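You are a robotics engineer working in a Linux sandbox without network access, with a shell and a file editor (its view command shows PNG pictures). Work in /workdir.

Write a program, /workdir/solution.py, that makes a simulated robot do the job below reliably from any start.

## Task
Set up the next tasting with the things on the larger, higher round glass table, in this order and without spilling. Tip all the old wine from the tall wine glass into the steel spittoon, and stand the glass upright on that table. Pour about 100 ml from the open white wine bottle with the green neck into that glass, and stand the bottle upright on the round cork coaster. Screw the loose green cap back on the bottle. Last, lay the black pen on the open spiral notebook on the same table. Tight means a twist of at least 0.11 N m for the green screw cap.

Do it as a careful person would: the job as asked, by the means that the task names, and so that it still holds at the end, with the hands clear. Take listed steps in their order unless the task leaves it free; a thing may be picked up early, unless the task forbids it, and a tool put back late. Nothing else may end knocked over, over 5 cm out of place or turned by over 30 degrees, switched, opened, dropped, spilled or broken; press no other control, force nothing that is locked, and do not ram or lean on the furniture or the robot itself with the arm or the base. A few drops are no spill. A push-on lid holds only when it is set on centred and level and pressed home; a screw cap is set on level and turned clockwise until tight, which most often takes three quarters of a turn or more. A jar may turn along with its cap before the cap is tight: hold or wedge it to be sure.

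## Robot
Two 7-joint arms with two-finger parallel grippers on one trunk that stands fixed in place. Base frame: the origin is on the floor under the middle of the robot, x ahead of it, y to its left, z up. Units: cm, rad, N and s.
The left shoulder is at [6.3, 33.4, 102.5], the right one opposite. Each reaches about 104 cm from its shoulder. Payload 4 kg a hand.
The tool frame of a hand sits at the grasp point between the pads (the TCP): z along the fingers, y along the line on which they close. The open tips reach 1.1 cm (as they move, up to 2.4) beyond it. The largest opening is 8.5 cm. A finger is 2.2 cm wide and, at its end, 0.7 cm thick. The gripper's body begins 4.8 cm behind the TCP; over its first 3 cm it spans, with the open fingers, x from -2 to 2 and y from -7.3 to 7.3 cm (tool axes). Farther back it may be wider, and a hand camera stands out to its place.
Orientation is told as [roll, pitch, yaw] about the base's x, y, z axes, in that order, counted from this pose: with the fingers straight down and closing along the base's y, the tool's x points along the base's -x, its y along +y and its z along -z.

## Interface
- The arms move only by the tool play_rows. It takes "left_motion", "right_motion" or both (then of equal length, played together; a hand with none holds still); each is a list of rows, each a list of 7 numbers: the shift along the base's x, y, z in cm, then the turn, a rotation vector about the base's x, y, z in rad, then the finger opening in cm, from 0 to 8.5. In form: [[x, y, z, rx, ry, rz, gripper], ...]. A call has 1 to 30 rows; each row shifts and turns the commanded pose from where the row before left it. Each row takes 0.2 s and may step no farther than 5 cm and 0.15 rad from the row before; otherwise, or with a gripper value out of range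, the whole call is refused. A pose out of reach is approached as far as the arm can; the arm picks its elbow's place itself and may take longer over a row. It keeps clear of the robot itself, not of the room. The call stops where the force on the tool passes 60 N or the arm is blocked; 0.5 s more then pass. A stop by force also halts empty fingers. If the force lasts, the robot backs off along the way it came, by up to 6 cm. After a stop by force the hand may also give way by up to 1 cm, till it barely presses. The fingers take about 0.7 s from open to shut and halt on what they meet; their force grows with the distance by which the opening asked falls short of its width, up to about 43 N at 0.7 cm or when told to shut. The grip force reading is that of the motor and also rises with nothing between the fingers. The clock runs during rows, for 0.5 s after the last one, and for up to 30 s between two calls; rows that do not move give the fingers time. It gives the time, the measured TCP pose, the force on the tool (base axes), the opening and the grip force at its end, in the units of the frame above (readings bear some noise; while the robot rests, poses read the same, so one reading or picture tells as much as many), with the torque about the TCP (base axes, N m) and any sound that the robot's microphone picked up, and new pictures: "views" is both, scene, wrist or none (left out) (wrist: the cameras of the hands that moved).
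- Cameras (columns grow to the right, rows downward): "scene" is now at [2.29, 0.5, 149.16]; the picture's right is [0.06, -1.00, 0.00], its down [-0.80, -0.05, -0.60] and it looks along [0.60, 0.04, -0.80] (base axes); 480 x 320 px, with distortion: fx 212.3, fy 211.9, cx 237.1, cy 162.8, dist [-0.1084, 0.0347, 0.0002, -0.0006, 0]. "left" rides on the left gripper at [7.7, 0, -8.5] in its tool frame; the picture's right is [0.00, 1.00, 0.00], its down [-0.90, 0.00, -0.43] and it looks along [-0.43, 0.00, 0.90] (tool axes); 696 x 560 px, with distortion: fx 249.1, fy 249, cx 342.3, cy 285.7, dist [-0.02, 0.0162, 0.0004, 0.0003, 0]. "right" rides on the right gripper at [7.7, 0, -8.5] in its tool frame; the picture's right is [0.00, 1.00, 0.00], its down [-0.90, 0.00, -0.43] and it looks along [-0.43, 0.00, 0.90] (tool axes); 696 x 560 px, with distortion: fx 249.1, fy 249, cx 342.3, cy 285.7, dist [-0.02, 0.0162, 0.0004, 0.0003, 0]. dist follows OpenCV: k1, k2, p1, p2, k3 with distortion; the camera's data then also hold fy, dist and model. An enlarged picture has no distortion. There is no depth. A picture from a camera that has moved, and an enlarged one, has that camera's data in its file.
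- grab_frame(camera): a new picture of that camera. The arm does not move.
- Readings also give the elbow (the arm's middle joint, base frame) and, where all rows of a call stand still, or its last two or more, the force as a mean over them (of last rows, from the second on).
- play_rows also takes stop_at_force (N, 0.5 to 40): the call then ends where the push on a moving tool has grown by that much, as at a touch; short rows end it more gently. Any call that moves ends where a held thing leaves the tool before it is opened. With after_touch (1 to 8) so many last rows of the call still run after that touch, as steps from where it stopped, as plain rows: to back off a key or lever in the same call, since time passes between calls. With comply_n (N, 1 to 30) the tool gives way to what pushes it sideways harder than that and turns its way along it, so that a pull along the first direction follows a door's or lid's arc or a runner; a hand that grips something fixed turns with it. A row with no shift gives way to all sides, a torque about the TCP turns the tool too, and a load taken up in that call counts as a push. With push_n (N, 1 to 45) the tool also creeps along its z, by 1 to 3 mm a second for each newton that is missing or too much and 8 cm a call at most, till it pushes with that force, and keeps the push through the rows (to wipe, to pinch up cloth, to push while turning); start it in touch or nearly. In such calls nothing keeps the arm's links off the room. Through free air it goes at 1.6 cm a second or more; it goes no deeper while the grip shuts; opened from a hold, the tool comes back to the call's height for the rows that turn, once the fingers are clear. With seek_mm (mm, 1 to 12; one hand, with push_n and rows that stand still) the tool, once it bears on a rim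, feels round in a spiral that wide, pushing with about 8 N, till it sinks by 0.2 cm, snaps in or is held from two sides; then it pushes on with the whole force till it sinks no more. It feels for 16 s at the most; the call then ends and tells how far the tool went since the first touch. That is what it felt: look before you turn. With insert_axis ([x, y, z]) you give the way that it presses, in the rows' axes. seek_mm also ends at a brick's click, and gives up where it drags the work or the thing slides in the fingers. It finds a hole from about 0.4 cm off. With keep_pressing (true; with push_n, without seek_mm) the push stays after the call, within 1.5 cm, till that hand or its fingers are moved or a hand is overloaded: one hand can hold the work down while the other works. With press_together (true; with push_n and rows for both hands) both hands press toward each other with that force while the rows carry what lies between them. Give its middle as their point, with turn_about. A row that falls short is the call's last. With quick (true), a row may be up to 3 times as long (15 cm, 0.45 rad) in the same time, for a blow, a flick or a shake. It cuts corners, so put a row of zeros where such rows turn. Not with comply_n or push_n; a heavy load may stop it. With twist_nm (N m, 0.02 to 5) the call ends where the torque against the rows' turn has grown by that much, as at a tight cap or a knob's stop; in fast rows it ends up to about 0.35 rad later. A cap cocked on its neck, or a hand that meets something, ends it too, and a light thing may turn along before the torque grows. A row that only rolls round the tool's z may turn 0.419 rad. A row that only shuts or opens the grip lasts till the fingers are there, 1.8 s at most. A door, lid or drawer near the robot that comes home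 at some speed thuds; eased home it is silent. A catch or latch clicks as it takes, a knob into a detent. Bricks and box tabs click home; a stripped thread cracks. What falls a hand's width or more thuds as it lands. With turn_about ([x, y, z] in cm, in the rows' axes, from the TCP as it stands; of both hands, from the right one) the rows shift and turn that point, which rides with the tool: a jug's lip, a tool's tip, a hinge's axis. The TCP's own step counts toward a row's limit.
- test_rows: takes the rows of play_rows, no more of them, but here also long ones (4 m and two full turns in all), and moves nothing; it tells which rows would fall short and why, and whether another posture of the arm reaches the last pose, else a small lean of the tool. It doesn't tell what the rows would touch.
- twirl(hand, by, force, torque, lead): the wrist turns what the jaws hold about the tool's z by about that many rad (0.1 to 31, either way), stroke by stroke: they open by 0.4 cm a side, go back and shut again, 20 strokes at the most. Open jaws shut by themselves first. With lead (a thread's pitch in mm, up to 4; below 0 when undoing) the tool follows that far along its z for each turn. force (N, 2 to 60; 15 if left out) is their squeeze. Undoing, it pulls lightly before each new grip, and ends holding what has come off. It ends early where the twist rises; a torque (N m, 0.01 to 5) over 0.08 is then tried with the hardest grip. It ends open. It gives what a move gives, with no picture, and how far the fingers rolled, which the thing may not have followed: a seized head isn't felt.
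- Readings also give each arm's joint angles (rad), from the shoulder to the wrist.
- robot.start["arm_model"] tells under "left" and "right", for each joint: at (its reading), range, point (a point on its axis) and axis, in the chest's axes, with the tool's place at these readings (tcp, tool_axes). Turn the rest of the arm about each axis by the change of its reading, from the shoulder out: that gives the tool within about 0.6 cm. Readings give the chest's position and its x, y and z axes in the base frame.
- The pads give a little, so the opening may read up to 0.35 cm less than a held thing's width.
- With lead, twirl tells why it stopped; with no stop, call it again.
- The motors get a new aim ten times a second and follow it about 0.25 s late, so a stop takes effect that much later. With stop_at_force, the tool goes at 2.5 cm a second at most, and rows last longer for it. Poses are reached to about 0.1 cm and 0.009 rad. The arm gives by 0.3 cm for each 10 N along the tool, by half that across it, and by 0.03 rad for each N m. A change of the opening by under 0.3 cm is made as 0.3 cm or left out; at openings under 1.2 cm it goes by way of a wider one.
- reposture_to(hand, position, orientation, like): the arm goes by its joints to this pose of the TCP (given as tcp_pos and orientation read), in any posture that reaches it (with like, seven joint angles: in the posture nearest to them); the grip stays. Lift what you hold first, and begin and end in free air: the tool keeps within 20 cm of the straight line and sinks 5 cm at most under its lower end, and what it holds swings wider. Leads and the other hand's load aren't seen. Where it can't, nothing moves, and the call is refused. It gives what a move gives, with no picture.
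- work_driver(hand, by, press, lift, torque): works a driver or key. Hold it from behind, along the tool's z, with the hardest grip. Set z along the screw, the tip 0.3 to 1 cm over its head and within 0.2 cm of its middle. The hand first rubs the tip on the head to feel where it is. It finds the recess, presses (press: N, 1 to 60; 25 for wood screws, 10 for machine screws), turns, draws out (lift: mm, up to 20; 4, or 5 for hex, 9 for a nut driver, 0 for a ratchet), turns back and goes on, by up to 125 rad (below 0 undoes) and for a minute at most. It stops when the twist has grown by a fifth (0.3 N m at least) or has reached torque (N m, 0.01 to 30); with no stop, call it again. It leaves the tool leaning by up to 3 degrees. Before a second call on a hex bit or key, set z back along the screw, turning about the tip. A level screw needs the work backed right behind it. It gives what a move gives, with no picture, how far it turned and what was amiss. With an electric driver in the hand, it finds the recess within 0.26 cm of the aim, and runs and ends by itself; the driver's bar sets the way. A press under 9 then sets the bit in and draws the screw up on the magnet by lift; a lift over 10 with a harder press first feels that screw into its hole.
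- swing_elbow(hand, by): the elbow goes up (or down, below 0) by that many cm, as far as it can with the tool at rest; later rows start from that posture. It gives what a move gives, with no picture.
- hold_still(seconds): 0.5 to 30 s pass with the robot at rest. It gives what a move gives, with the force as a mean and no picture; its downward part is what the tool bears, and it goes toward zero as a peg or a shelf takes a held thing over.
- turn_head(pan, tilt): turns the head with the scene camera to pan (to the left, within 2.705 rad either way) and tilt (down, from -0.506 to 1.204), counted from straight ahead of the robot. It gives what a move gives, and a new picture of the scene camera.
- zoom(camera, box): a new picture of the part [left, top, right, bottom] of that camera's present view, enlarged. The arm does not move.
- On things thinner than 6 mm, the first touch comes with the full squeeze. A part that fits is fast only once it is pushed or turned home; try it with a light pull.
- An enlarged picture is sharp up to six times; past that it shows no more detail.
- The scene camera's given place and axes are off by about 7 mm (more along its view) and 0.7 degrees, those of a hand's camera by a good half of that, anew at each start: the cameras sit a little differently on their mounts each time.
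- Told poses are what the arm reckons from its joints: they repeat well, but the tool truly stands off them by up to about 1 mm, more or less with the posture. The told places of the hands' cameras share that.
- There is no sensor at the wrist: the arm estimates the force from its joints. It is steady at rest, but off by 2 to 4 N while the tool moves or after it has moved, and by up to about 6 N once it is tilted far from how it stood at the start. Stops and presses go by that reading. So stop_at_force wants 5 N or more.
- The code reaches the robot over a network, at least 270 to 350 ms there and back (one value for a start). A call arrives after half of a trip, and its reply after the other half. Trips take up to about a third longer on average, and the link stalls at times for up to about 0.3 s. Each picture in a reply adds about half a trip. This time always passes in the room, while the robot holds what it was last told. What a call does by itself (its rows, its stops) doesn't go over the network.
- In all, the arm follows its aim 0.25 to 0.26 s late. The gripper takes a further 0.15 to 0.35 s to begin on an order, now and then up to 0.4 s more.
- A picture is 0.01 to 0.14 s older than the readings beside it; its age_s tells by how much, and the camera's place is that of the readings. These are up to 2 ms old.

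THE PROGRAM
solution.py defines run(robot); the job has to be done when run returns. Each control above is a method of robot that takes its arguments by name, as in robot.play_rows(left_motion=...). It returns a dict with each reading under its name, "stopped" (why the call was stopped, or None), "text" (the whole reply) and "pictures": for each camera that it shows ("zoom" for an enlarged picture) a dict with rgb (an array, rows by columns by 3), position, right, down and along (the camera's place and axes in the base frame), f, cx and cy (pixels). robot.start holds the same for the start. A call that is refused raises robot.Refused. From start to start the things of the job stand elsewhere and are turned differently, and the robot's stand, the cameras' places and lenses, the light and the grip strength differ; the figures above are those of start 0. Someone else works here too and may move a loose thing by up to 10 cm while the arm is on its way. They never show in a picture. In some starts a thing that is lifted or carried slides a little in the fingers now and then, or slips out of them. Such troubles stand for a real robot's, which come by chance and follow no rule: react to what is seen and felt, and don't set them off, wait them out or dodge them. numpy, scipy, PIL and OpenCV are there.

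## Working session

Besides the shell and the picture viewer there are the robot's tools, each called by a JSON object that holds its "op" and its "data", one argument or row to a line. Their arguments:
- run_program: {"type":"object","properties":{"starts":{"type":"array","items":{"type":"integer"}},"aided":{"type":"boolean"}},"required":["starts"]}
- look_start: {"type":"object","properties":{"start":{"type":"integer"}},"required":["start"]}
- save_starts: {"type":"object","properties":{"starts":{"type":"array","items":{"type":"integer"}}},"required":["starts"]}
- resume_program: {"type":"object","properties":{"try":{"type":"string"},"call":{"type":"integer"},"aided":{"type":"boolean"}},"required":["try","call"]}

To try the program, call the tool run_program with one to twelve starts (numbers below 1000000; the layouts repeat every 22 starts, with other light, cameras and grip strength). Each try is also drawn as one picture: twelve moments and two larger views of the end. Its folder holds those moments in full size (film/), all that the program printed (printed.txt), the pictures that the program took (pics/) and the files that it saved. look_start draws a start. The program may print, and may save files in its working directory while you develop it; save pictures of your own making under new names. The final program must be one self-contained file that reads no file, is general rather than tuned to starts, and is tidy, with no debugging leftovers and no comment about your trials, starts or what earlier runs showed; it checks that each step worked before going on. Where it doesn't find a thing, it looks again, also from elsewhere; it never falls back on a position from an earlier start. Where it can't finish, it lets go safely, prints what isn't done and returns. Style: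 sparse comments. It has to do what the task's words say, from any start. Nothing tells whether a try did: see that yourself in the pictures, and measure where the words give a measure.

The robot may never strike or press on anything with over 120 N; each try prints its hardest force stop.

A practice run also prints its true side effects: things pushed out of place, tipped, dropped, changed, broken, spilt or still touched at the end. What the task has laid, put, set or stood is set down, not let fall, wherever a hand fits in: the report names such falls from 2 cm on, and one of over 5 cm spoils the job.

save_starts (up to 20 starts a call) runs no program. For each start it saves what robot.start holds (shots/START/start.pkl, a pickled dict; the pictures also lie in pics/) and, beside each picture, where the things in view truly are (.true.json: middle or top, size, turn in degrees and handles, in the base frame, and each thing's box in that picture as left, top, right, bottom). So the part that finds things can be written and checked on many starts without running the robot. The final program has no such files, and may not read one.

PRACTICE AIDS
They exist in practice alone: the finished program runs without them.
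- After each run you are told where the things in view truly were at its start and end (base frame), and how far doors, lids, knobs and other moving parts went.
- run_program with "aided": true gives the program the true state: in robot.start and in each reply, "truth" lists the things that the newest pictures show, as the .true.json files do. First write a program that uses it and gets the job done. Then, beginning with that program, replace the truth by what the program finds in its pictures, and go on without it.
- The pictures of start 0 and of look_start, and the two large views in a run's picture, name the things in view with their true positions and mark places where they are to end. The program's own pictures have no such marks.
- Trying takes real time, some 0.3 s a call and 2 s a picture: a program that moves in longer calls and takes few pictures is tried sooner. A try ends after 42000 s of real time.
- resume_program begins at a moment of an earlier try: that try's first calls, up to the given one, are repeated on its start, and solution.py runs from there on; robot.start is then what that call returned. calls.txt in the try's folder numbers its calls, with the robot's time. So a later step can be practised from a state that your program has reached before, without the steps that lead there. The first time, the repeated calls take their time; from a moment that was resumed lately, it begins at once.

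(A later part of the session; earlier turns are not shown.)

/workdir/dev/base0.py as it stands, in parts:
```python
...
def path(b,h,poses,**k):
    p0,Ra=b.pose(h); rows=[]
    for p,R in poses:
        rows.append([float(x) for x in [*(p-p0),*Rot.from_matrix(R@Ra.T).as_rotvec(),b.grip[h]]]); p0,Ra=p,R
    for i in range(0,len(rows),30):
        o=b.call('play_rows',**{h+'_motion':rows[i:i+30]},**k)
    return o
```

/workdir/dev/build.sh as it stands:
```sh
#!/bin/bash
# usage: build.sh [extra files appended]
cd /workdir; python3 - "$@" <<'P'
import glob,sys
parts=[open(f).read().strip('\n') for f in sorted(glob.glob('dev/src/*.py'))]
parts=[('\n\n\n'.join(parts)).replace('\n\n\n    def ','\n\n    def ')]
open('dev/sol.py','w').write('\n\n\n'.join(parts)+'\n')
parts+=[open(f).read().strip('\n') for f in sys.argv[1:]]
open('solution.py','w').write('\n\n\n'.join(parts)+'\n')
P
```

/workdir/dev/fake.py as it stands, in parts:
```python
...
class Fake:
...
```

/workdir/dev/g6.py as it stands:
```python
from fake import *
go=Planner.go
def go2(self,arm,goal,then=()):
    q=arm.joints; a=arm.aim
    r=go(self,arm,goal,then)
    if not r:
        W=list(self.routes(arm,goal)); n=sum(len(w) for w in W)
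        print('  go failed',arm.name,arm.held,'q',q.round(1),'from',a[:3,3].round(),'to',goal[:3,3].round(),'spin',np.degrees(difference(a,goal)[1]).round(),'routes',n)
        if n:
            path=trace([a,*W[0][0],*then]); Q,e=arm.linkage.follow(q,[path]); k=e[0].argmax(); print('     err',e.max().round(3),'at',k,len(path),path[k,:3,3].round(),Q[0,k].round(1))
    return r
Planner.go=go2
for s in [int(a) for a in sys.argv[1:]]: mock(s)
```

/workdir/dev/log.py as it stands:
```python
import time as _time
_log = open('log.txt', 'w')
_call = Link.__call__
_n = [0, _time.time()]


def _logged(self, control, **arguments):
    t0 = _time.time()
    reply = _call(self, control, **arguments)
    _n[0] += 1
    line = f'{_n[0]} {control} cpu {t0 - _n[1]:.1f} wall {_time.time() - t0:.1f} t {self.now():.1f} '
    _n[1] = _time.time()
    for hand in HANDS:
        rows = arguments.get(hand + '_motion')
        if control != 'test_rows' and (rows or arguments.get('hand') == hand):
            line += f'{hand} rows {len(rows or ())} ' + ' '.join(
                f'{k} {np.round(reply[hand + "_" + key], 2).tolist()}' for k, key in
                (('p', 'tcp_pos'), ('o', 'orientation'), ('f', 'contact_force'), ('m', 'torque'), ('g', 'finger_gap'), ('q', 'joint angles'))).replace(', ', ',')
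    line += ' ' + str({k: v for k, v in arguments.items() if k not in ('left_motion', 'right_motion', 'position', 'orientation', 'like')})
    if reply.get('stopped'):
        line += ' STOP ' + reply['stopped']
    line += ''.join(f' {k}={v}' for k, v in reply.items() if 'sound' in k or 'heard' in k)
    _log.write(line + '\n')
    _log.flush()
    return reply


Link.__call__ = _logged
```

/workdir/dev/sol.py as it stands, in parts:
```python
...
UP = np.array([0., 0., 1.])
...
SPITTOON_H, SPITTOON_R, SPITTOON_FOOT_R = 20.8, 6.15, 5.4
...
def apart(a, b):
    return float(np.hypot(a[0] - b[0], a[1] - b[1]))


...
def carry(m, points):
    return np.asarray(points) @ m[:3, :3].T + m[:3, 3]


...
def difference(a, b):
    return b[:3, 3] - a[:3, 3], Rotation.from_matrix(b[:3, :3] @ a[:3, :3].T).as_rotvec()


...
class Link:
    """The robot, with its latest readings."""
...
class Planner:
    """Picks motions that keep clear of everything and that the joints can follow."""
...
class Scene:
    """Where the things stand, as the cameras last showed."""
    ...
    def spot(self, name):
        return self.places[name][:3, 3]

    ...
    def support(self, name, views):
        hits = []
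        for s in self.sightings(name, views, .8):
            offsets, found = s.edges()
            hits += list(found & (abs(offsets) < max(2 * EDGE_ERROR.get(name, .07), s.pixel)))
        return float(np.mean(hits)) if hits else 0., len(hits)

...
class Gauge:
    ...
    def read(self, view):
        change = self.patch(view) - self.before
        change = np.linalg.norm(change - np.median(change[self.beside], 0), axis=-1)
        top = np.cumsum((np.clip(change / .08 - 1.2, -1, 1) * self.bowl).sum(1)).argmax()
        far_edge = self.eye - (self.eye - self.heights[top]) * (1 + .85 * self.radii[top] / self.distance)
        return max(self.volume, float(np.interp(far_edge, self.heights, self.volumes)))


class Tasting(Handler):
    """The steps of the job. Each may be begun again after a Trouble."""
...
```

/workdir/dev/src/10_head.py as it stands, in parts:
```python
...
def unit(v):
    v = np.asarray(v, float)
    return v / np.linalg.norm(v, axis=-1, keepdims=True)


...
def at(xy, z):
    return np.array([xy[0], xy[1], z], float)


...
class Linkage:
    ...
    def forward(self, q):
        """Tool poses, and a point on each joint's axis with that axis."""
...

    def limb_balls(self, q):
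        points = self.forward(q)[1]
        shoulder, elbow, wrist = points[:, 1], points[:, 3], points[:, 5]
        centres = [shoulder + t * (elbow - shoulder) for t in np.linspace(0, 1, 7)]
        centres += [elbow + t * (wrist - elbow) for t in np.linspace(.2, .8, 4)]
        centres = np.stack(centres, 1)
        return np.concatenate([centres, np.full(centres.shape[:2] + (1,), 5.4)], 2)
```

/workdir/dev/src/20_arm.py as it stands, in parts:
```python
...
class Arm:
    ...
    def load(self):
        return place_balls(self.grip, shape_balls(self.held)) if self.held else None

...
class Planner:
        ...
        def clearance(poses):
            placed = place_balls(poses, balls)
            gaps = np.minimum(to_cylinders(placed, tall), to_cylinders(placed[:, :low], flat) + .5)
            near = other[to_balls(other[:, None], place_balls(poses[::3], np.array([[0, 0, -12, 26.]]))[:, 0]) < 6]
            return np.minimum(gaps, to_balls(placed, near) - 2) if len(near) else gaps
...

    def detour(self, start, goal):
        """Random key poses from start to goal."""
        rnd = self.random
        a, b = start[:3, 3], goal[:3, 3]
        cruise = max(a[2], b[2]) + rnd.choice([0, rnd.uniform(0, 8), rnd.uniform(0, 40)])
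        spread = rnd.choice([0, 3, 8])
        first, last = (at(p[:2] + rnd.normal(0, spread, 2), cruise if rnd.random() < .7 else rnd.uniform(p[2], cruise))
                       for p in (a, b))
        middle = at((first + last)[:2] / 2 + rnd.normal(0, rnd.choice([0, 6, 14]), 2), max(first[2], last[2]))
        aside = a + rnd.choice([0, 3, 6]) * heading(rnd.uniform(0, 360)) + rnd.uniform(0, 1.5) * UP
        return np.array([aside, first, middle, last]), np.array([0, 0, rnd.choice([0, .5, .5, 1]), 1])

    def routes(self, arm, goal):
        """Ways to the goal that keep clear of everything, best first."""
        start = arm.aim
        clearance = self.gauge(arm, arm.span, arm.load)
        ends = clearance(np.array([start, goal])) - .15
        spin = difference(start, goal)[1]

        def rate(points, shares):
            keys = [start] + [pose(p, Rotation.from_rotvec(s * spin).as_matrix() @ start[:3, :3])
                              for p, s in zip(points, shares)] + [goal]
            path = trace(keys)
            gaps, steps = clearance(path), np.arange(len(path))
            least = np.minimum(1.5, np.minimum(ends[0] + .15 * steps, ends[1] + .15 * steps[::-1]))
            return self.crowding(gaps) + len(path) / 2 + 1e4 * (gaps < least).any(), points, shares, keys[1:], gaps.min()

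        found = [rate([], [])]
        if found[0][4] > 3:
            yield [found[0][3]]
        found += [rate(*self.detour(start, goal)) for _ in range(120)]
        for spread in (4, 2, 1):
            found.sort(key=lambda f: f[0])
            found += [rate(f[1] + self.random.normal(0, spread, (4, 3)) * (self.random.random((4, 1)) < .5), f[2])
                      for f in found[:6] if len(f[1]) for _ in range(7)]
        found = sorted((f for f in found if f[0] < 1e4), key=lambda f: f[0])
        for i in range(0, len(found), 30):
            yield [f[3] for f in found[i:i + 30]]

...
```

```bash
cd /workdir/dev; python3 - <<'E'
p='src/10_head.py'; s=open(p).read()
s=s.replace('''    def limb_balls(self, q):''','''    def spare_reach(self, poses):
        """How much farther from the shoulder the wrist could be at each of the tool's poses."""
        shoulder, elbow, wrist = self.points[1::2]
        wrists = poses[:, :3] @ np.linalg.solve(self.tool, np.append(wrist, 1))
        return np.linalg.norm(elbow - shoulder) + np.linalg.norm(wrist - elbow) - np.linalg.norm(wrists - shoulder, axis=1)

    def limb_balls(self, q):''')
open(p,'w').write(s)
p='src/20_arm.py'; s=open(p).read()
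s=s.replace('''    def detour(self, start, goal):
        """Random key poses from start to goal."""''','''    def detour(self, arm, goal):
        """Random points on a way to the goal, and the share of the turn that is done at each."""''')
s=s.replace("a, b = start[:3, 3], goal[:3, 3]\n        cruise","a, b = arm.aim[:3, 3], goal[:3, 3]\n        cruise")
s=s.replace('''        return np.array([aside, first, middle, last]), np.array([0, 0, rnd.choice([0, .5, .5, 1]), 1])''',
'''        inward = rnd.choice([0, rnd.uniform(0, 20)]) * unit(at(arm.linkage.points[1] - middle, 0))
        return np.array([aside, first + inward / 2, middle + inward, last + inward / 2]), np.array([0, 0, rnd.choice([0, .5, .5, 1]), 1])''')
s=s.replace("rate(*self.detour(start, goal))","rate(*self.detour(arm, goal))")
s=s.replace('''        ends = clearance(np.array([start, goal])) - .15
''','''
        def room(poses):
            return np.minimum(clearance(poses), arm.linkage.spare_reach(poses))
        ends = room(np.array([start, goal])) - .15
        if arm.linkage.spare_reach(goal[None])[0] < 0:
            return
''')
s=s.replace("gaps, steps = clearance(path), np.arange(len(path))","gaps, steps = room(path), np.arange(len(path))")
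open(p,'w').write(s)
E
./build.sh dev/log.py; python3 - <<'E'
import sys; sys.path.insert(0,'/workdir/dev')
from fake import *
st=load(22)[3]; f=Fake(st); job=Tasting(f); L=job.right.linkage
q=np.random.default_rng(0).uniform(-2,2,(6,7)); 
for q4 in (.03,.25,.5,.8):
    q[:,3]=q4; print(q4,L.spare_reach(L.forward(q)[0]).round(1))
E
python3 g6.py 29 43 22 26 | cut -c1-220
```

```text
0.03 [-0.1 -0.   0.1  0.3  0.  -0. ]
0.25 [0.5 0.4 0.6 0.8 0.5 0.4]
0.5 [2.3 2.1 2.2 2.4 2.2 1.9]
0.8 [5.8 5.4 5.5 5.7 5.5 5.2]
29 8s calls 89 t110+168 [-16. -14.] glaR:0 spiR:53 glaR:29 botL:0 glaR:14 glaL:69 botL:0 capL:21 botL:159 spiR:0 spiR:7 penR:77 notR:9 spiR:0 spiR:0
  go failed right None q [ 0.4  1.3 -0.6  0.9  1.1  0.5  1.9] from [73. 18. 77.] to [ 73.  18. 113.] spin [0. 0. 0.] routes 0
43 9s calls 78 t116+151 [-15. -15.] glaR:0 spiR:33 glaR:16 botL:0 glaR:14 glaL:64 botL:0 capL:21 botL:159 penR:132 notR:37* notR:37
  go failed right None q [ 0.9  1.3  0.7  0.7 -0.4  1.  -3. ] from [74.  5. 78.] to [ 74.   5. 113.] spin [0. 0. 0.] routes 0
22 8s calls 73 t118+134 [-15. -15.] glaR:0 spiR:33 glaR:8 botL:0 glaR:21 glaL:61 botL:0 capL:21 botL:159 penR:95 notR:37
  go failed right pen q [ 0.3  0.9 -0.   1.9 -2.   0.3 -0.6] from [ 59. -10.  72.] to [79. 19. 75.] spin [ 21.   8. -52.] routes 98
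     err 0.451 at 47 52 [78. 19. 71.] [ 1.1  1.3  0.9  0.9 -1.5  0.5 -3.1]
  go failed right pen q [ 0.3  0.9 -0.   1.9 -2.   0.3 -0.6] from [ 59. -10.  72.] to [76. 19. 75.] spin [ 21.   8. -52.] routes 86
     err 0.573 at 37 54 [77. 19. 88.] [ 1.3  1.2  1.4  0.9 -1.5  0.9 -3.1]
  go failed right pen q [ 0.3  0.9 -0.   1.9 -2.   0.3 -0.6] from [ 59. -10.  72.] to [77. 17. 75.] spin [ -0.   0. -32.] routes 63
     err 0.005 at 3 58 [ 62. -11.  74.] [-0.1  1.  -0.5  1.8 -1.8 -0.1 -0.6]
  go failed right pen q [ 0.3  0.9 -0.   1.9 -2.   0.3 -0.6] from [ 59. -10.  72.] to [81. 19. 75.] spin [ 21.   8. -52.] routes 0
  go failed right None q [ 0.6  1.2 -0.2  0.9  0.7  0.5  1.8] from [74. 17. 77.] to [ 74.  17. 113.] spin [0. 0. 0.] routes 0
26 13s calls 78 t117+156 [-18. -12.] glaR:0 spiR:33 glaR:18 botL:0 glaR:11 glaL:64 botL:0 capL:21 botL:159 penR:82 notR:17* notR:17
```

```bash
cd /workdir/dev; cat > dry.py <<'E'
_steps = Tasting.steps
Tasting.steps = lambda self: [s for s in _steps(self) if s[0].__name__ not in ('empty_glass', 'stand_glass', 'pour')]
E
cat >> log.py <<'E'
_truth = {}
_NAMES = {'wine glass': 'glass', 'steel spittoon': 'spittoon'}


def _note(*a):
    _log.write('# ' + ' '.join(map(str, a)) + '\n')
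    _log.flush()


def _with_truth(self, control, **arguments):
    reply = _logged(self, control, **arguments)
    t = reply.get('truth')
    for thing in (t.get('things', []) if isinstance(t, dict) else t or []):
        for key, name in (('wine glass', 'glass'), ('spittoon', 'spittoon'), ('pen', 'pen'), ('coaster', 'coaster'), ('wine bottle', 'bottle')):
            if key in thing['name'].replace('open', ''):
                _truth[name] = thing
    return reply


Link.__call__ = _with_truth
_inspect, _watch, _begin, _in_hand, _print = Scene.inspect, Scene.watch, Planner.begin, Scene.in_hand, print


def _error(scene, name):
    if name in _truth and name in scene.places:
        middle = carry(scene.places[name], {'spittoon': SPITTOON_H / 2}.get(name, 0) * UP)
        return np.round(middle[:2] - _truth[name]['centre'][:2], 2).tolist()


def _inspect2(self, name, *a, **k):
    old = self.spot(name)
    try:
        views = _inspect(self, name, *a, **k)
    except Trouble:
        _note('inspect', name, 'FAILED', old.round(2).tolist())
        raise
    _note('inspect', name, 'moved', (self.spot(name) - old).round(2).tolist(), 'support', np.round(self.support(name, views), 2).tolist(), 'err', _error(self, name))
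    return views


def _watch2(self, *a):
    old = {n: self.spot(n) for n in self.places}
    views = _watch(self, *a)
    _note('watch', {n: (self.spot(n) - old[n])[:2].round(1).tolist() for n in old if n in self.places and apart(self.spot(n), old[n]) > .3}, 'lost', self.lost,
          'err', {n: _error(self, n) for n in _truth if n in self.places} if _truth else '')
    return views


def _begin2(self, arm, options, what, *a):
    option = _begin(self, arm, options, what, *a)
    _note('begin', arm.name, what, round(option.cost))
    return option


def _in_hand2(self, arm, *a):
    old = arm.pose @ arm.grip
    seen = _in_hand(self, arm, *a)
    _note('in_hand', arm.held, seen, [d.round(3).tolist() for d in difference(old, arm.pose @ arm.grip)])
    return seen


def print(*a):
    _note(*a)
    if not str(a[0]).startswith(('done', 'tilt', 'stroke', 'cap depth')):
        _print(*a)


Scene.inspect, Scene.watch, Planner.begin, Scene.in_hand = _inspect2, _watch2, _begin2, _in_hand2
E
./build.sh dev/log.py dev/dry.py; python3 -c "
import sys; sys.path.insert(0,'/workdir'); import os; os.chdir('/tmp'); import solution"; python3 - <<'E'
import json
d=json.load(open('/workdir/shots/18/pics/000_scene.true.json'))
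print([t['name'] for t in d['things']])
E
```

```text
['wine glass', 'steel spittoon', 'high glass table', 'white wine bottle', 'coaster', 'black ballpoint pen', 'open spiral notebook']
```

{"op": "run_program", "data": {
  "starts": [62,45,63,58,46,65,51,64],
  "aided": true
}}

```text
start 62: the simulator could not run this start; take another

start 45: the program crashed; ended at 141 s after 72 calls; force stops 0; side effects: none; picture: runs/016_start45/film.png
truly, at the start (base frame, cm): wine glass middle [51.4, -17.2, 77.4], turned -83.0 degrees; steel spittoon middle [60.1, -9.2, 77.0], turned -89.0 degrees; high glass table top [60.0, 0.0, 66.0], turned -90.0 degrees; white wine bottle middle [41.0, 13.0, 81.7], turned 97.0 degrees; coaster middle [55.5, 1.8, 66.3], turned 159.0 degrees; open spiral notebook middle [79.4, 8.5, 66.7], turned -126.0 degrees
truly, at the end (base frame, cm): wine glass middle [51.4, -17.2, 77.4], turned -83.0 degrees; steel spittoon middle [60.1, -9.2, 77.0], turned -89.0 degrees; high glass table top [60.0, 0.0, 66.0], turned -90.0 degrees; white wine bottle middle [56.0, 1.4, 82.3], turned 110.0 degrees; coaster middle [55.7, 1.8, 66.3], turned 158.0 degrees; black ballpoint pen middle [63.8, -14.2, 66.5], turned -10.0 degrees; open spiral notebook middle [79.4, 8.5, 66.7], turned -126.0 degrees; green screw cap middle [56.0, 1.4, 97.5], turned 23.0 degrees
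truly, parts that move: open spiral notebook cover turns from 180 (shut) to 0 (open) degrees: -3 at the start, -3 to -3 on the way, -3 at the end
trouble cap_bottle 139.4 the left arm did not get there: out of reach
Traceback (most recent call last):
  File "solution.py", line 1752, in run
    reason = job.attempt(step)
  File "solution.py", line 1739, in attempt
    return step()
  File "solution.py", line 1556, in cap_bottle
    grasp = pose(scene.spot('cap') + CAP_GRASP * UP, hanging_hand(yaw))
                 ~~~~~~~~~~^^^^^^^
  File "solution.py", line 958, in spot
    return self.places[name][:3, 3]
           ~~~~~~~~~~~^^^^^^
KeyError: 'cap'

start 63: the program ran to its end; ended at 138 s after 70 calls; force stops 0; side effects: none; picture: runs/016_start63/film.png
truly, at the start (base frame, cm): wine glass middle [47.0, -22.0, 77.4], turned -90.0 degrees; steel spittoon middle [55.1, -14.6, 76.8], turned -92.0 degrees; high glass table top [55.0, -5.0, 66.0], turned -90.0 degrees; white wine bottle middle [37.8, 9.7, 81.7], turned -105.0 degrees; coaster middle [53.2, -7.1, 66.4], turned 82.0 degrees; black ballpoint pen middle [67.1, -16.2, 66.6], turned -136.0 degrees; open spiral notebook middle [69.8, 9.8, 66.6], turned 115.0 degrees
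truly, at the end (base frame, cm): wine glass middle [47.0, -22.0, 77.4], turned -90.0 degrees; steel spittoon middle [58.1, -16.7, 76.4], turned -92.0 degrees; high glass table top [55.0, -5.0, 66.0], turned -90.0 degrees; white wine bottle middle [53.4, -7.1, 82.3], turned -89.0 degrees; coaster middle [53.2, -7.1, 66.3], turned 82.0 degrees; black ballpoint pen middle [67.1, -16.2, 66.6], turned -136.0 degrees; open spiral notebook middle [69.8, 9.8, 66.6], turned 115.0 degrees; green screw cap middle [50.9, 19.1, 66.9], turned -109.0 degrees; mineral water bottle middle [49.1, 47.2, 71.6], turned -92.0 degrees
truly, parts that move: open spiral notebook cover turns from 180 (shut) to 0 (open) degrees: 0 at the start, 0 to 0 on the way, 0 at the end
trouble cap_bottle 118.6 there is no clear way to the neck of the bottle
trouble cap_bottle 118.6 there is no clear way to the neck of the bottle
trouble cap_bottle 118.6 there is no clear way to the neck of the bottle
trouble cap_bottle 118.6 there is no clear way to the neck of the bottle
Stopped because there is no clear way to the neck of the bottle. Not done: screwing the cap on; laying the pen on the notebook; seeing that the spittoon is in its place; taking the hands away.

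start 58: the program crashed; ended at 140 s after 73 calls; force stops 0; side effects: none; picture: runs/016_start58/film.png
truly, at the start (base frame, cm): wine glass middle [52.0, -17.3, 77.4], turned 0.0 degrees; steel spittoon middle [65.0, -9.0, 76.8], turned -90.0 degrees; high glass table top [65.0, 0.0, 66.0], turned -90.0 degrees; white wine bottle middle [54.9, 13.2, 81.7], turned -100.0 degrees; coaster middle [51.1, -4.4, 66.3], turned 165.0 degrees; black ballpoint pen middle [71.0, -16.1, 66.6], turned -51.0 degrees; open spiral notebook middle [82.4, 3.6, 66.6], turned 20.0 degrees
truly, at the end (base frame, cm): wine glass middle [52.0, -17.3, 77.4], turned 0.0 degrees; steel spittoon middle [65.0, -9.0, 76.8], turned -90.0 degrees; high glass table top [65.0, 0.0, 66.0], turned -90.0 degrees; white wine bottle middle [51.3, -4.7, 82.3], turned -102.0 degrees; coaster middle [51.2, -4.4, 66.3], turned 164.0 degrees; black ballpoint pen middle [71.0, -16.1, 66.6], turned -51.0 degrees; open spiral notebook middle [82.4, 3.6, 66.6], turned 20.0 degrees; green screw cap middle [51.3, -4.7, 97.5], turned -5.0 degrees; open spiral notebook cover middle [67.6, -1.7, 66.2], turned to -0.0 degrees (shut 180.0, open 0.0)
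truly, parts that move: open spiral notebook cover turns from 180 (shut) to 0 (open) degrees: -0 at the start, -0 to -0 on the way, -0 at the end
trouble cap_bottle 138.6 the left arm did not get there: out of reach
Traceback (most recent call last):
  File "solution.py", line 1752, in run
    reason = job.attempt(step)
  File "solution.py", line 1739, in attempt
    return step()
  File "solution.py", line 1556, in cap_bottle
    grasp = pose(scene.spot('cap') + CAP_GRASP * UP, hanging_hand(yaw))
                 ~~~~~~~~~~^^^^^^^
  File "solution.py", line 958, in spot
    return self.places[name][:3, 3]
           ~~~~~~~~~~~^^^^^^
KeyError: 'cap'

start 46: the program crashed; ended at 143 s after 72 calls; force stops 0; side effects: none; picture: runs/016_start46/film.png
truly, at the start (base frame, cm): wine glass middle [57.0, -12.0, 77.4], turned -90.0 degrees; steel spittoon middle [65.0, -4.0, 76.4], turned -90.0 degrees; high glass table top [65.0, 5.0, 66.0], turned -90.0 degrees; white wine bottle middle [54.9, 18.0, 81.7], turned -104.0 degrees; coaster middle [53.2, 1.9, 66.3], turned -176.0 degrees; black ballpoint pen middle [69.0, 2.1, 66.6], turned 85.0 degrees; open spiral notebook middle [82.5, 14.9, 66.6], turned 110.0 degrees
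truly, at the end (base frame, cm): wine glass middle [57.0, -12.0, 77.4], turned -90.0 degrees; steel spittoon middle [65.0, -4.0, 76.4], turned -90.0 degrees; high glass table top [65.0, 5.0, 66.0], turned -90.0 degrees; white wine bottle middle [53.7, 2.2, 82.3], turned -108.0 degrees; coaster middle [53.3, 1.9, 66.3], turned -177.0 degrees; black ballpoint pen middle [69.0, 2.1, 66.6], turned 85.0 degrees; open spiral notebook middle [82.5, 14.9, 66.6], turned 110.0 degrees; green screw cap middle [53.7, 2.2, 97.5], turned 48.0 degrees
truly, parts that move: open spiral notebook cover turns from 180 (shut) to 0 (open) degrees: 0 at the start, 0 to 0 on the way, 0 at the end
trouble cap_bottle 141.1 the left arm did not get there: out of reach
Traceback (most recent call last):
  File "solution.py", line 1752, in run
    reason = job.attempt(step)
  File "solution.py", line 1739, in attempt
    return step()
  File "solution.py", line 1556, in cap_bottle
    grasp = pose(scene.spot('cap') + CAP_GRASP * UP, hanging_hand(yaw))
                 ~~~~~~~~~~^^^^^^^
  File "solution.py", line 958, in spot
    return self.places[name][:3, 3]
           ~~~~~~~~~~~^^^^^^
KeyError: 'cap'

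start 65: the program ran to its end; ended at 220 s after 94 calls; force stops 0; side effects: none; picture: runs/016_start65/film.png
truly, at the start (base frame, cm): wine glass middle [49.7, -6.3, 77.4], turned -85.0 degrees; steel spittoon middle [65.0, 1.0, 76.4], turned -90.0 degrees; high glass table top [65.0, 10.0, 66.0], turned -90.0 degrees; white wine bottle middle [52.9, 22.5, 81.7], turned -75.0 degrees; coaster middle [48.8, 8.8, 66.3], turned -14.0 degrees; black ballpoint pen middle [59.9, -5.9, 66.6], turned 24.0 degrees; open spiral notebook middle [82.5, 20.1, 66.6], turned -78.0 degrees
truly, at the end (base frame, cm): wine glass middle [49.7, -6.3, 77.4], turned -85.0 degrees; steel spittoon middle [65.0, 1.0, 76.4], turned -90.0 degrees; white wine bottle middle [50.0, 7.6, 82.3], turned -78.0 degrees; coaster middle [48.9, 8.7, 66.3], turned -14.0 degrees; black ballpoint pen middle [59.9, -5.9, 66.6], turned 24.0 degrees; open spiral notebook middle [82.5, 20.1, 66.6], turned -78.0 degrees; green screw cap middle [50.0, 7.6, 97.5], turned 60.0 degrees
truly, parts that move: open spiral notebook cover turns from 180 (shut) to 0 (open) degrees: -0 at the start, -0 to -0 on the way, -0 at the end
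trouble cap_bottle 128.4 the cap did not go onto the neck
trouble cap_bottle 146.4 the left arm did not get there: stopped in row 5 (left hand): it sank and bears again, or is held from two sides; the commanded pose is now the measured one
trouble cap_bottle 173.0 the left arm did not get there: stopped in row 5 (left hand): it sank and bears again, or is held from two sides; the commanded pose is now the measured one
trouble cap_bottle 213.7 the left arm did not get there: out of reach
Stopped because the left arm did not get there: out of reach. Not done: screwing the cap on; laying the pen on the notebook; seeing that the spittoon is in its place; taking the hands away.

start 51: the program crashed; ended at 145 s after 73 calls; force stops 0; side effects: none; picture: runs/016_start51/film.png
truly, at the start (base frame, cm): wine glass middle [43.0, -7.9, 77.4], turned 141.0 degrees; steel spittoon middle [61.3, -2.2, 77.1], turned -89.0 degrees; high glass table top [60.0, 5.0, 66.0], turned -90.0 degrees; white wine bottle middle [45.9, 17.3, 81.7], turned -122.0 degrees; coaster middle [41.0, 5.0, 66.3], turned -90.0 degrees; black ballpoint pen middle [58.5, -9.2, 66.6], turned -12.0 degrees; open spiral notebook middle [75.7, 9.5, 66.6], turned 116.0 degrees
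truly, at the end (base frame, cm): wine glass middle [43.0, -7.9, 77.4], turned 141.0 degrees; steel spittoon middle [61.2, -2.3, 77.1], turned -89.0 degrees; high glass table top [60.0, 5.0, 66.0], turned -90.0 degrees; white wine bottle middle [41.4, 4.6, 82.3], turned -123.0 degrees; coaster middle [41.1, 5.0, 66.3], turned -90.0 degrees; black ballpoint pen middle [58.4, -9.5, 66.6], turned -11.0 degrees; open spiral notebook middle [75.7, 9.5, 66.6], turned 116.0 degrees; green screw cap middle [41.4, 4.6, 97.5], turned 48.0 degrees
truly, parts that move: open spiral notebook cover turns from 180 (shut) to 0 (open) degrees: 0 at the start, 0 to 0 on the way, 0 at the end
trouble cap_bottle 143.5 the left arm did not get there: out of reach
Traceback (most recent call last):
  File "solution.py", line 1752, in run
    reason = job.attempt(step)
  File "solution.py", line 1739, in attempt
    return step()
  File "solution.py", line 1556, in cap_bottle
    grasp = pose(scene.spot('cap') + CAP_GRASP * UP, hanging_hand(yaw))
                 ~~~~~~~~~~^^^^^^^
  File "solution.py", line 958, in spot
    return self.places[name][:3, 3]
           ~~~~~~~~~~~^^^^^^
KeyError: 'cap'

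start 64: the program crashed; ended at 145 s after 73 calls; force stops 0; side effects: none; picture: runs/016_start64/film.png
truly, at the start (base frame, cm): wine glass middle [67.4, -14.4, 77.4], turned -93.0 degrees; steel spittoon middle [55.0, -9.0, 76.4], turned -90.0 degrees; high glass table top [55.0, 0.0, 66.0], turned -90.0 degrees; white wine bottle middle [42.9, 18.5, 81.7], turned 91.0 degrees; coaster middle [36.5, -3.3, 66.3], turned -9.0 degrees; black ballpoint pen middle [47.6, 0.0, 66.6], turned 155.0 degrees; open spiral notebook middle [72.8, 10.0, 66.6], turned -99.0 degrees
truly, at the end (base frame, cm): wine glass middle [67.4, -14.4, 77.4], turned -93.0 degrees; steel spittoon middle [55.0, -9.0, 76.4], turned -90.0 degrees; high glass table top [55.0, 0.0, 66.0], turned -90.0 degrees; white wine bottle middle [37.0, -3.5, 82.3], turned 72.0 degrees; coaster middle [36.7, -3.4, 66.3], turned -10.0 degrees; black ballpoint pen middle [47.6, 0.0, 66.6], turned 155.0 degrees; open spiral notebook middle [72.8, 10.0, 66.6], turned -99.0 degrees; green screw cap middle [37.0, -3.5, 97.5], turned 20.0 degrees
truly, parts that move: open spiral notebook cover turns from 180 (shut) to 0 (open) degrees: -0 at the start, -0 to -0 on the way, -0 at the end
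trouble cap_bottle 143.2 the left arm did not get there: out of reach
Traceback (most recent call last):
  File "solution.py", line 1752, in run
    reason = job.attempt(step)
  File "solution.py", line 1739, in attempt
    return step()
  File "solution.py", line 1556, in cap_bottle
    grasp = pose(scene.spot('cap') + CAP_GRASP * UP, hanging_hand(yaw))
                 ~~~~~~~~~~^^^^^^^
  File "solution.py", line 958, in spot
    return self.places[name][:3, 3]
           ~~~~~~~~~~~^^^^^^
KeyError: 'cap'
```

```bash
cd /workdir; cut -c1-250 runs/016_start45/log.txt | sed 's/cpu \([0-9.]*\) wall/c\1 w/' | grep -v "^[0-9]* zoom\|^[0-9]* grab"
```

```text
4 play_rows c0.1 w 6.7 t 8.5 left rows 30 p [48.84,19.89,112.36] o [0.01,-0.01,-2.86] f [-0.9,-1.0,0.9] m [0.21,-0.05,0.07] g 8.51 q [0.5,0.33,0.33,1.22,-0.12,1.61,-0.47] {}
5 play_rows c0.0 w 1.8 t 10.5 left rows 6 p [51.36,20.94,111.05] o [0.0,-0.0,-2.27] f [0.1,-0.7,0.9] m [0.17,0.07,0.0] g 8.51 q [0.53,0.39,0.44,1.19,-0.16,1.6,-0.99] {}
6 play_rows c0.0 w 5.2 t 17.4 right rows 30 p [49.18,-19.39,112.35] o [-0.01,-0.0,2.86] f [-0.4,0.0,0.9] m [-0.09,-0.01,-0.13] g 8.51 q [0.62,0.35,0.5,1.21,-0.18,1.62,-0.43] {}
7 play_rows c0.0 w 1.6 t 19.4 right rows 6 p [51.4,-21.02,110.96] o [-0.0,-0.0,2.27] f [-0.6,-0.8,1.7] m [-0.05,0.08,0.02] g 8.51 q [0.65,0.41,0.65,1.2,-0.25,1.61,-0.91] {}
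# done survey 19.4
# done clear_coaster 19.4
# watch {} lost set() err {'glass': [0.1, 0.17], 'spittoon': [0.04, 0.22], 'bottle': [-0.1, 0.2], 'coaster': [0.01, 0.25], 'pen': [-0.26, 0.09]}
14 play_rows c0.2 w 2.3 t 30.2 left rows 10 p [49.77,32.79,109.28] o [0.0,0.0,3.14] f [0.6,-1.7,0.1] m [0.26,0.13,-0.03] g 8.51 q [0.22,0.3,0.31,1.36,-0.09,1.49,0.09] {}
15 reposture_to c0.0 w 4.1 t 35.7 left rows 0 p [67.84,57.76,121.51] o [-1.12,0.68,2.22] f [-1.7,-2.1,1.3] m [0.28,0.42,-0.12] g 8.51 q [-0.44,0.2,-0.04,1.75,0.71,-0.04,0.15] {'hand': 'left'}
16 reposture_to c0.0 w 4.4 t 41.0 left rows 0 p [47.12,31.22,106.49] o [-1.37,1.27,0.88] f [4.4,-2.2,-2.2] m [-0.11,0.19,-0.3] g 8.51 q [-0.83,0.55,-0.04,2.3,1.7,-1.53,-0.0] {'hand': 'left'}
17 test_rows c0.0 w 0.4 t 41.0  {}
18 play_rows c0.0 w 2.3 t 44.5 left rows 11 p [39.39,22.0,77.87] o [2.66,1.57,-1.88] f [6.6,-1.1,-1.0] m [-0.09,0.28,-0.79] g 8.51 q [-0.64,1.43,-0.03,1.95,2.01,-1.44,0.21] {}
# begin left the bottle 0
# inspect bottle moved [-0.07, 0.33, 0.0] support [0.76, 37.0] err [-0.16, 0.53]
20 play_rows c0.0 w 2.4 t 47.9 left rows 10 p [40.8,13.42,77.92] o [2.66,1.57,-1.88] f [6.6,-1.0,-2.9] m [-0.42,0.29,-0.8] g 8.51 q [-0.49,1.47,-0.15,2.02,1.81,-1.34,0.29] {}
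21 play_rows c0.0 w 2.8 t 50.0 left rows 1 p [40.88,13.49,77.93] o [2.32,1.57,-2.21] f [6.2,-1.1,-1.0] m [-0.03,0.12,-0.7] g 7.17 q [-0.5,1.47,-0.15,2.02,1.81,-1.34,0.29] {}
22 play_rows c0.0 w 2.4 t 51.7 left rows 4 p [40.45,13.93,79.42] o [1.34,1.57,3.08] f [5.4,-1.3,-11.3] m [-0.15,0.18,-0.67] g 7.17 q [-0.51,1.43,-0.15,2.06,1.82,-1.33,0.29] {}
# watch {} lost set() err {'glass': [0.1, 0.17], 'spittoon': [0.04, 0.22], 'coaster': [0.01, 0.25], 'pen': [-0.26, 0.09]}
26 test_rows c0.7 w 1.2 t 51.7  {}
27 play_rows c0.0 w 4.0 t 57.7 left rows 13 p [55.54,1.86,80.95] o [1.51,1.57,-2.75] f [4.8,-1.6,-10.1] m [0.02,0.34,-0.57] g 7.17 q [-0.26,1.43,-0.43,1.94,1.2,-1.23,0.33] {}
# begin left a place for the bottle 11
29 play_rows c0.0 w 5.7 t 62.0 left rows 19 p [55.57,1.92,78.49] o [1.78,1.57,-2.48] f [6.4,-2.1,-5.6] m [-0.16,0.13,-0.65] g 7.17 q [-0.25,1.49,-0.42,1.89,1.23,-1.24,0.34] {'stop_at_force': 7} STOP stopped in row 14 (left hand): the force on t
30 play_rows c0.0 w 2.5 t 63.9 left rows 1 p [55.58,1.92,78.51] o [1.87,1.57,-2.39] f [6.7,-1.9,-2.3] m [-0.26,0.14,-0.71] g 8.51 q [-0.25,1.49,-0.42,1.89,1.23,-1.24,0.34] {}
31 play_rows c0.0 w 1.7 t 65.9 left rows 6 p [51.61,10.02,78.5] o [1.75,1.57,-2.52] f [5.6,-2.0,-2.5] m [-0.21,0.06,-0.57] g 8.51 q [-0.42,1.48,-0.31,2.0,1.41,-1.3,0.36] {}
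# inspect bottle moved [0.07, -0.3, 0.0] support [0.7, 118.0] err [-0.19, 0.27]
# done stand_bottle 65.9
# watch {} lost set() err {'glass': [0.1, 0.17], 'spittoon': [0.04, 0.22], 'bottle': [-0.19, 0.27], 'coaster': [-0.18, 0.16], 'pen': [-0.26, 0.09]}
38 play_rows c0.2 w 2.6 t 72.6 left rows 12 p [47.1,31.17,106.43] o [-1.38,1.27,0.86] f [4.7,-2.4,-1.7] m [-0.19,0.2,-0.41] g 5.25 q [-0.93,0.56,-0.17,2.3,1.71,-1.46,-0.01] {}
39 reposture_to c0.0 w 3.5 t 77.7 left rows 0 p [67.89,57.67,121.55] o [-1.12,0.68,2.22] f [-1.9,-2.4,1.5] m [0.17,0.48,-0.09] g 5.25 q [-0.36,0.2,0.04,1.75,0.82,-0.06,0.03] {'hand': 'left'}
40 reposture_to c0.0 w 3.8 t 83.2 left rows 0 p [49.79,32.79,109.24] o [-0.0,0.01,3.14] f [1.7,-0.1,0.0] m [0.23,0.39,0.08] g 5.25 q [-0.03,0.3,-0.04,1.35,0.02,1.48,-0.02] {'hand': 'left'}
41 test_rows c0.4 w 0.5 t 83.2  {}
42 play_rows c0.0 w 2.7 t 87.6 left rows 14 p [58.91,11.88,74.62] o [-0.0,-0.01,-2.62] f [0.3,-0.2,0.7] m [0.15,0.2,0.15] g 5.25 q [0.42,0.95,0.09,1.38,-0.1,0.83,-0.82] {}
# begin left the cap 22
# inspect cap moved [-0.04, -0.01, 0.0] support [0.86, 28.0] err None
44 play_rows c0.0 w 2.3 t 91.0 left rows 10 p [58.92,11.82,68.74] o [0.0,-0.01,-2.62] f [0.2,-1.2,0.7] m [0.26,0.15,0.12] g 5.25 q [0.42,1.05,0.08,1.38,-0.11,0.73,-0.82] {}
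45 play_rows c0.0 w 3.7 t 93.1 left rows 1 p [58.93,11.86,68.72] o [0.0,-0.0,-2.62] f [0.3,-1.0,0.4] m [0.26,0.17,0.02] g 3.17 q [0.42,1.05,0.08,1.38,-0.11,0.72,-0.82] {}
46 play_rows c0.0 w 2.9 t 95.0 left rows 5 p [58.92,11.88,71.74] o [0.0,-0.0,-2.62] f [-0.4,-1.1,0.2] m [0.24,-0.01,-0.09] g 3.17 q [0.42,0.99,0.09,1.39,-0.11,0.77,-0.82] {}
47 test_rows c0.5 w 1.5 t 95.0  {}
48 play_rows c0.0 w 10.0 t 101.7 left rows 25 p [55.69,1.74,102.74] o [0.01,-0.01,-2.09] f [0.7,-0.5,0.2] m [0.31,0.25,-0.04] g 3.17 q [0.64,0.7,0.22,0.91,-0.15,1.54,-1.52] {}
# begin left the neck of the bottle 159
# in_hand cap True [[-0.089, 0.159, 0.018], [0.0, -0.0, 0.0]]
# inspect bottle moved [0.15, 0.05, 0.0] support [0.82, 55.0] err [-0.04, 0.32]
51 play_rows c0.0 w 3.2 t 104.6 left rows 5 p [55.91,1.71,101.12] o [0.01,-0.01,-2.09] f [0.8,-0.8,-0.7] m [0.19,0.2,-0.05] g 3.17 q [0.64,0.71,0.21,0.94,-0.15,1.5,-1.52] {}
52 play_rows c0.0 w 11.6 t 109.7 left rows 21 p [55.92,1.62,99.58] o [0.0,-0.01,-2.09] f [0.2,0.8,8.8] m [0.25,0.37,0.06] g 3.14 q [0.65,0.72,0.21,0.98,-0.15,1.45,-1.52] {'stop_at_force': 10}
# cap depth 1.1215038222377984 [0.2 0.8 8.8]
55 play_rows c0.0 w 13.7 t 115.0 left rows 14 p [56.05,1.52,99.46] o [0.01,0.01,2.62] f [0.0,-2.5,16.2] m [0.28,0.28,0.08] g 3.14 q [0.49,0.73,-0.13,0.97,0.08,1.45,-0.09] {'push_n': 15}
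# stroke 0 depth 1.24 like 0.94 n 2777 f 16.2 m 0.08
58 play_rows c0.0 w 15.3 t 120.2 left rows 14 p [55.96,1.53,99.32] o [-0.02,0.01,1.05] f [-0.3,-1.2,15.1] m [0.37,0.44,0.11] g 3.14 q [0.35,0.75,-0.48,0.99,0.32,1.44,1.34] {'push_n': 15}
# stroke 1 depth 1.38 like 0.87 n 2777 f 15.1 m 0.11
61 play_rows c0.0 w 12.6 t 125.5 left rows 14 p [55.97,1.58,99.19] o [-0.0,-0.04,-0.52] f [-0.3,0.6,14.3] m [0.01,0.31,0.05] g 3.14 q [0.22,0.82,-0.81,1.01,0.56,1.47,2.78] {'push_n': 15}
# stroke 2 depth 1.51 like 0.95 n 2777 f 14.3 m 0.05
64 play_rows c0.0 w 3.4 t 127.6 left rows 1 p [55.96,1.59,99.18] o [-0.01,-0.04,-0.52] f [-0.7,-1.3,8.1] m [0.02,0.12,0.14] g 3.14 q [0.22,0.81,-0.81,1.01,0.56,1.47,2.78] {}
65 play_rows c0.0 w 5.1 t 129.9 left rows 1 p [55.98,1.59,99.17] o [-0.01,-0.04,-0.52] f [0.2,-0.9,-0.2] m [0.22,0.05,0.12] g 4.42 q [0.22,0.82,-0.81,1.01,0.56,1.47,2.78] {}
66 play_rows c0.0 w 5.2 t 135.0 left rows 18 p [55.91,1.66,98.55] o [0.04,0.01,-2.09] f [-0.2,-0.4,-1.1] m [0.18,0.03,0.01] g 4.42 q [1.02,0.85,1.1,1.09,-0.75,1.53,-1.16] {}
67 play_rows c0.0 w 1.3 t 136.1 left rows 1 p [55.94,1.68,99.0] o [0.04,0.01,-2.09] f [0.7,-0.7,-1.0] m [0.25,0.21,-0.04] g 4.42 q [1.02,0.85,1.1,1.08,-0.74,1.54,-1.16] {}
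68 play_rows c0.0 w 1.7 t 137.5 left rows 1 p [55.92,1.68,98.95] o [0.04,0.01,-2.09] f [0.7,-0.7,-1.0] m [0.22,0.22,-0.04] g 5.18 q [1.02,0.85,1.1,1.08,-0.74,1.54,-1.16] {}
69 play_rows c0.0 w 2.3 t 139.4 left rows 5 p [55.9,1.64,105.02] o [0.04,0.01,-2.09] f [-0.6,-1.7,-1.0] m [0.38,-0.01,-0.06] g 5.18 q [0.97,0.8,1.09,0.91,-0.71,1.69,-1.23] {}
# trouble cap_bottle 139.4 the left arm did not get there: out of reach
# watch {} lost set() err {'glass': [0.1, 0.17], 'spittoon': [0.04, 0.22], 'bottle': [-0.24, 0.32], 'coaster': [-0.38, 0.16], 'pen': [-0.46, 0.09]}
```

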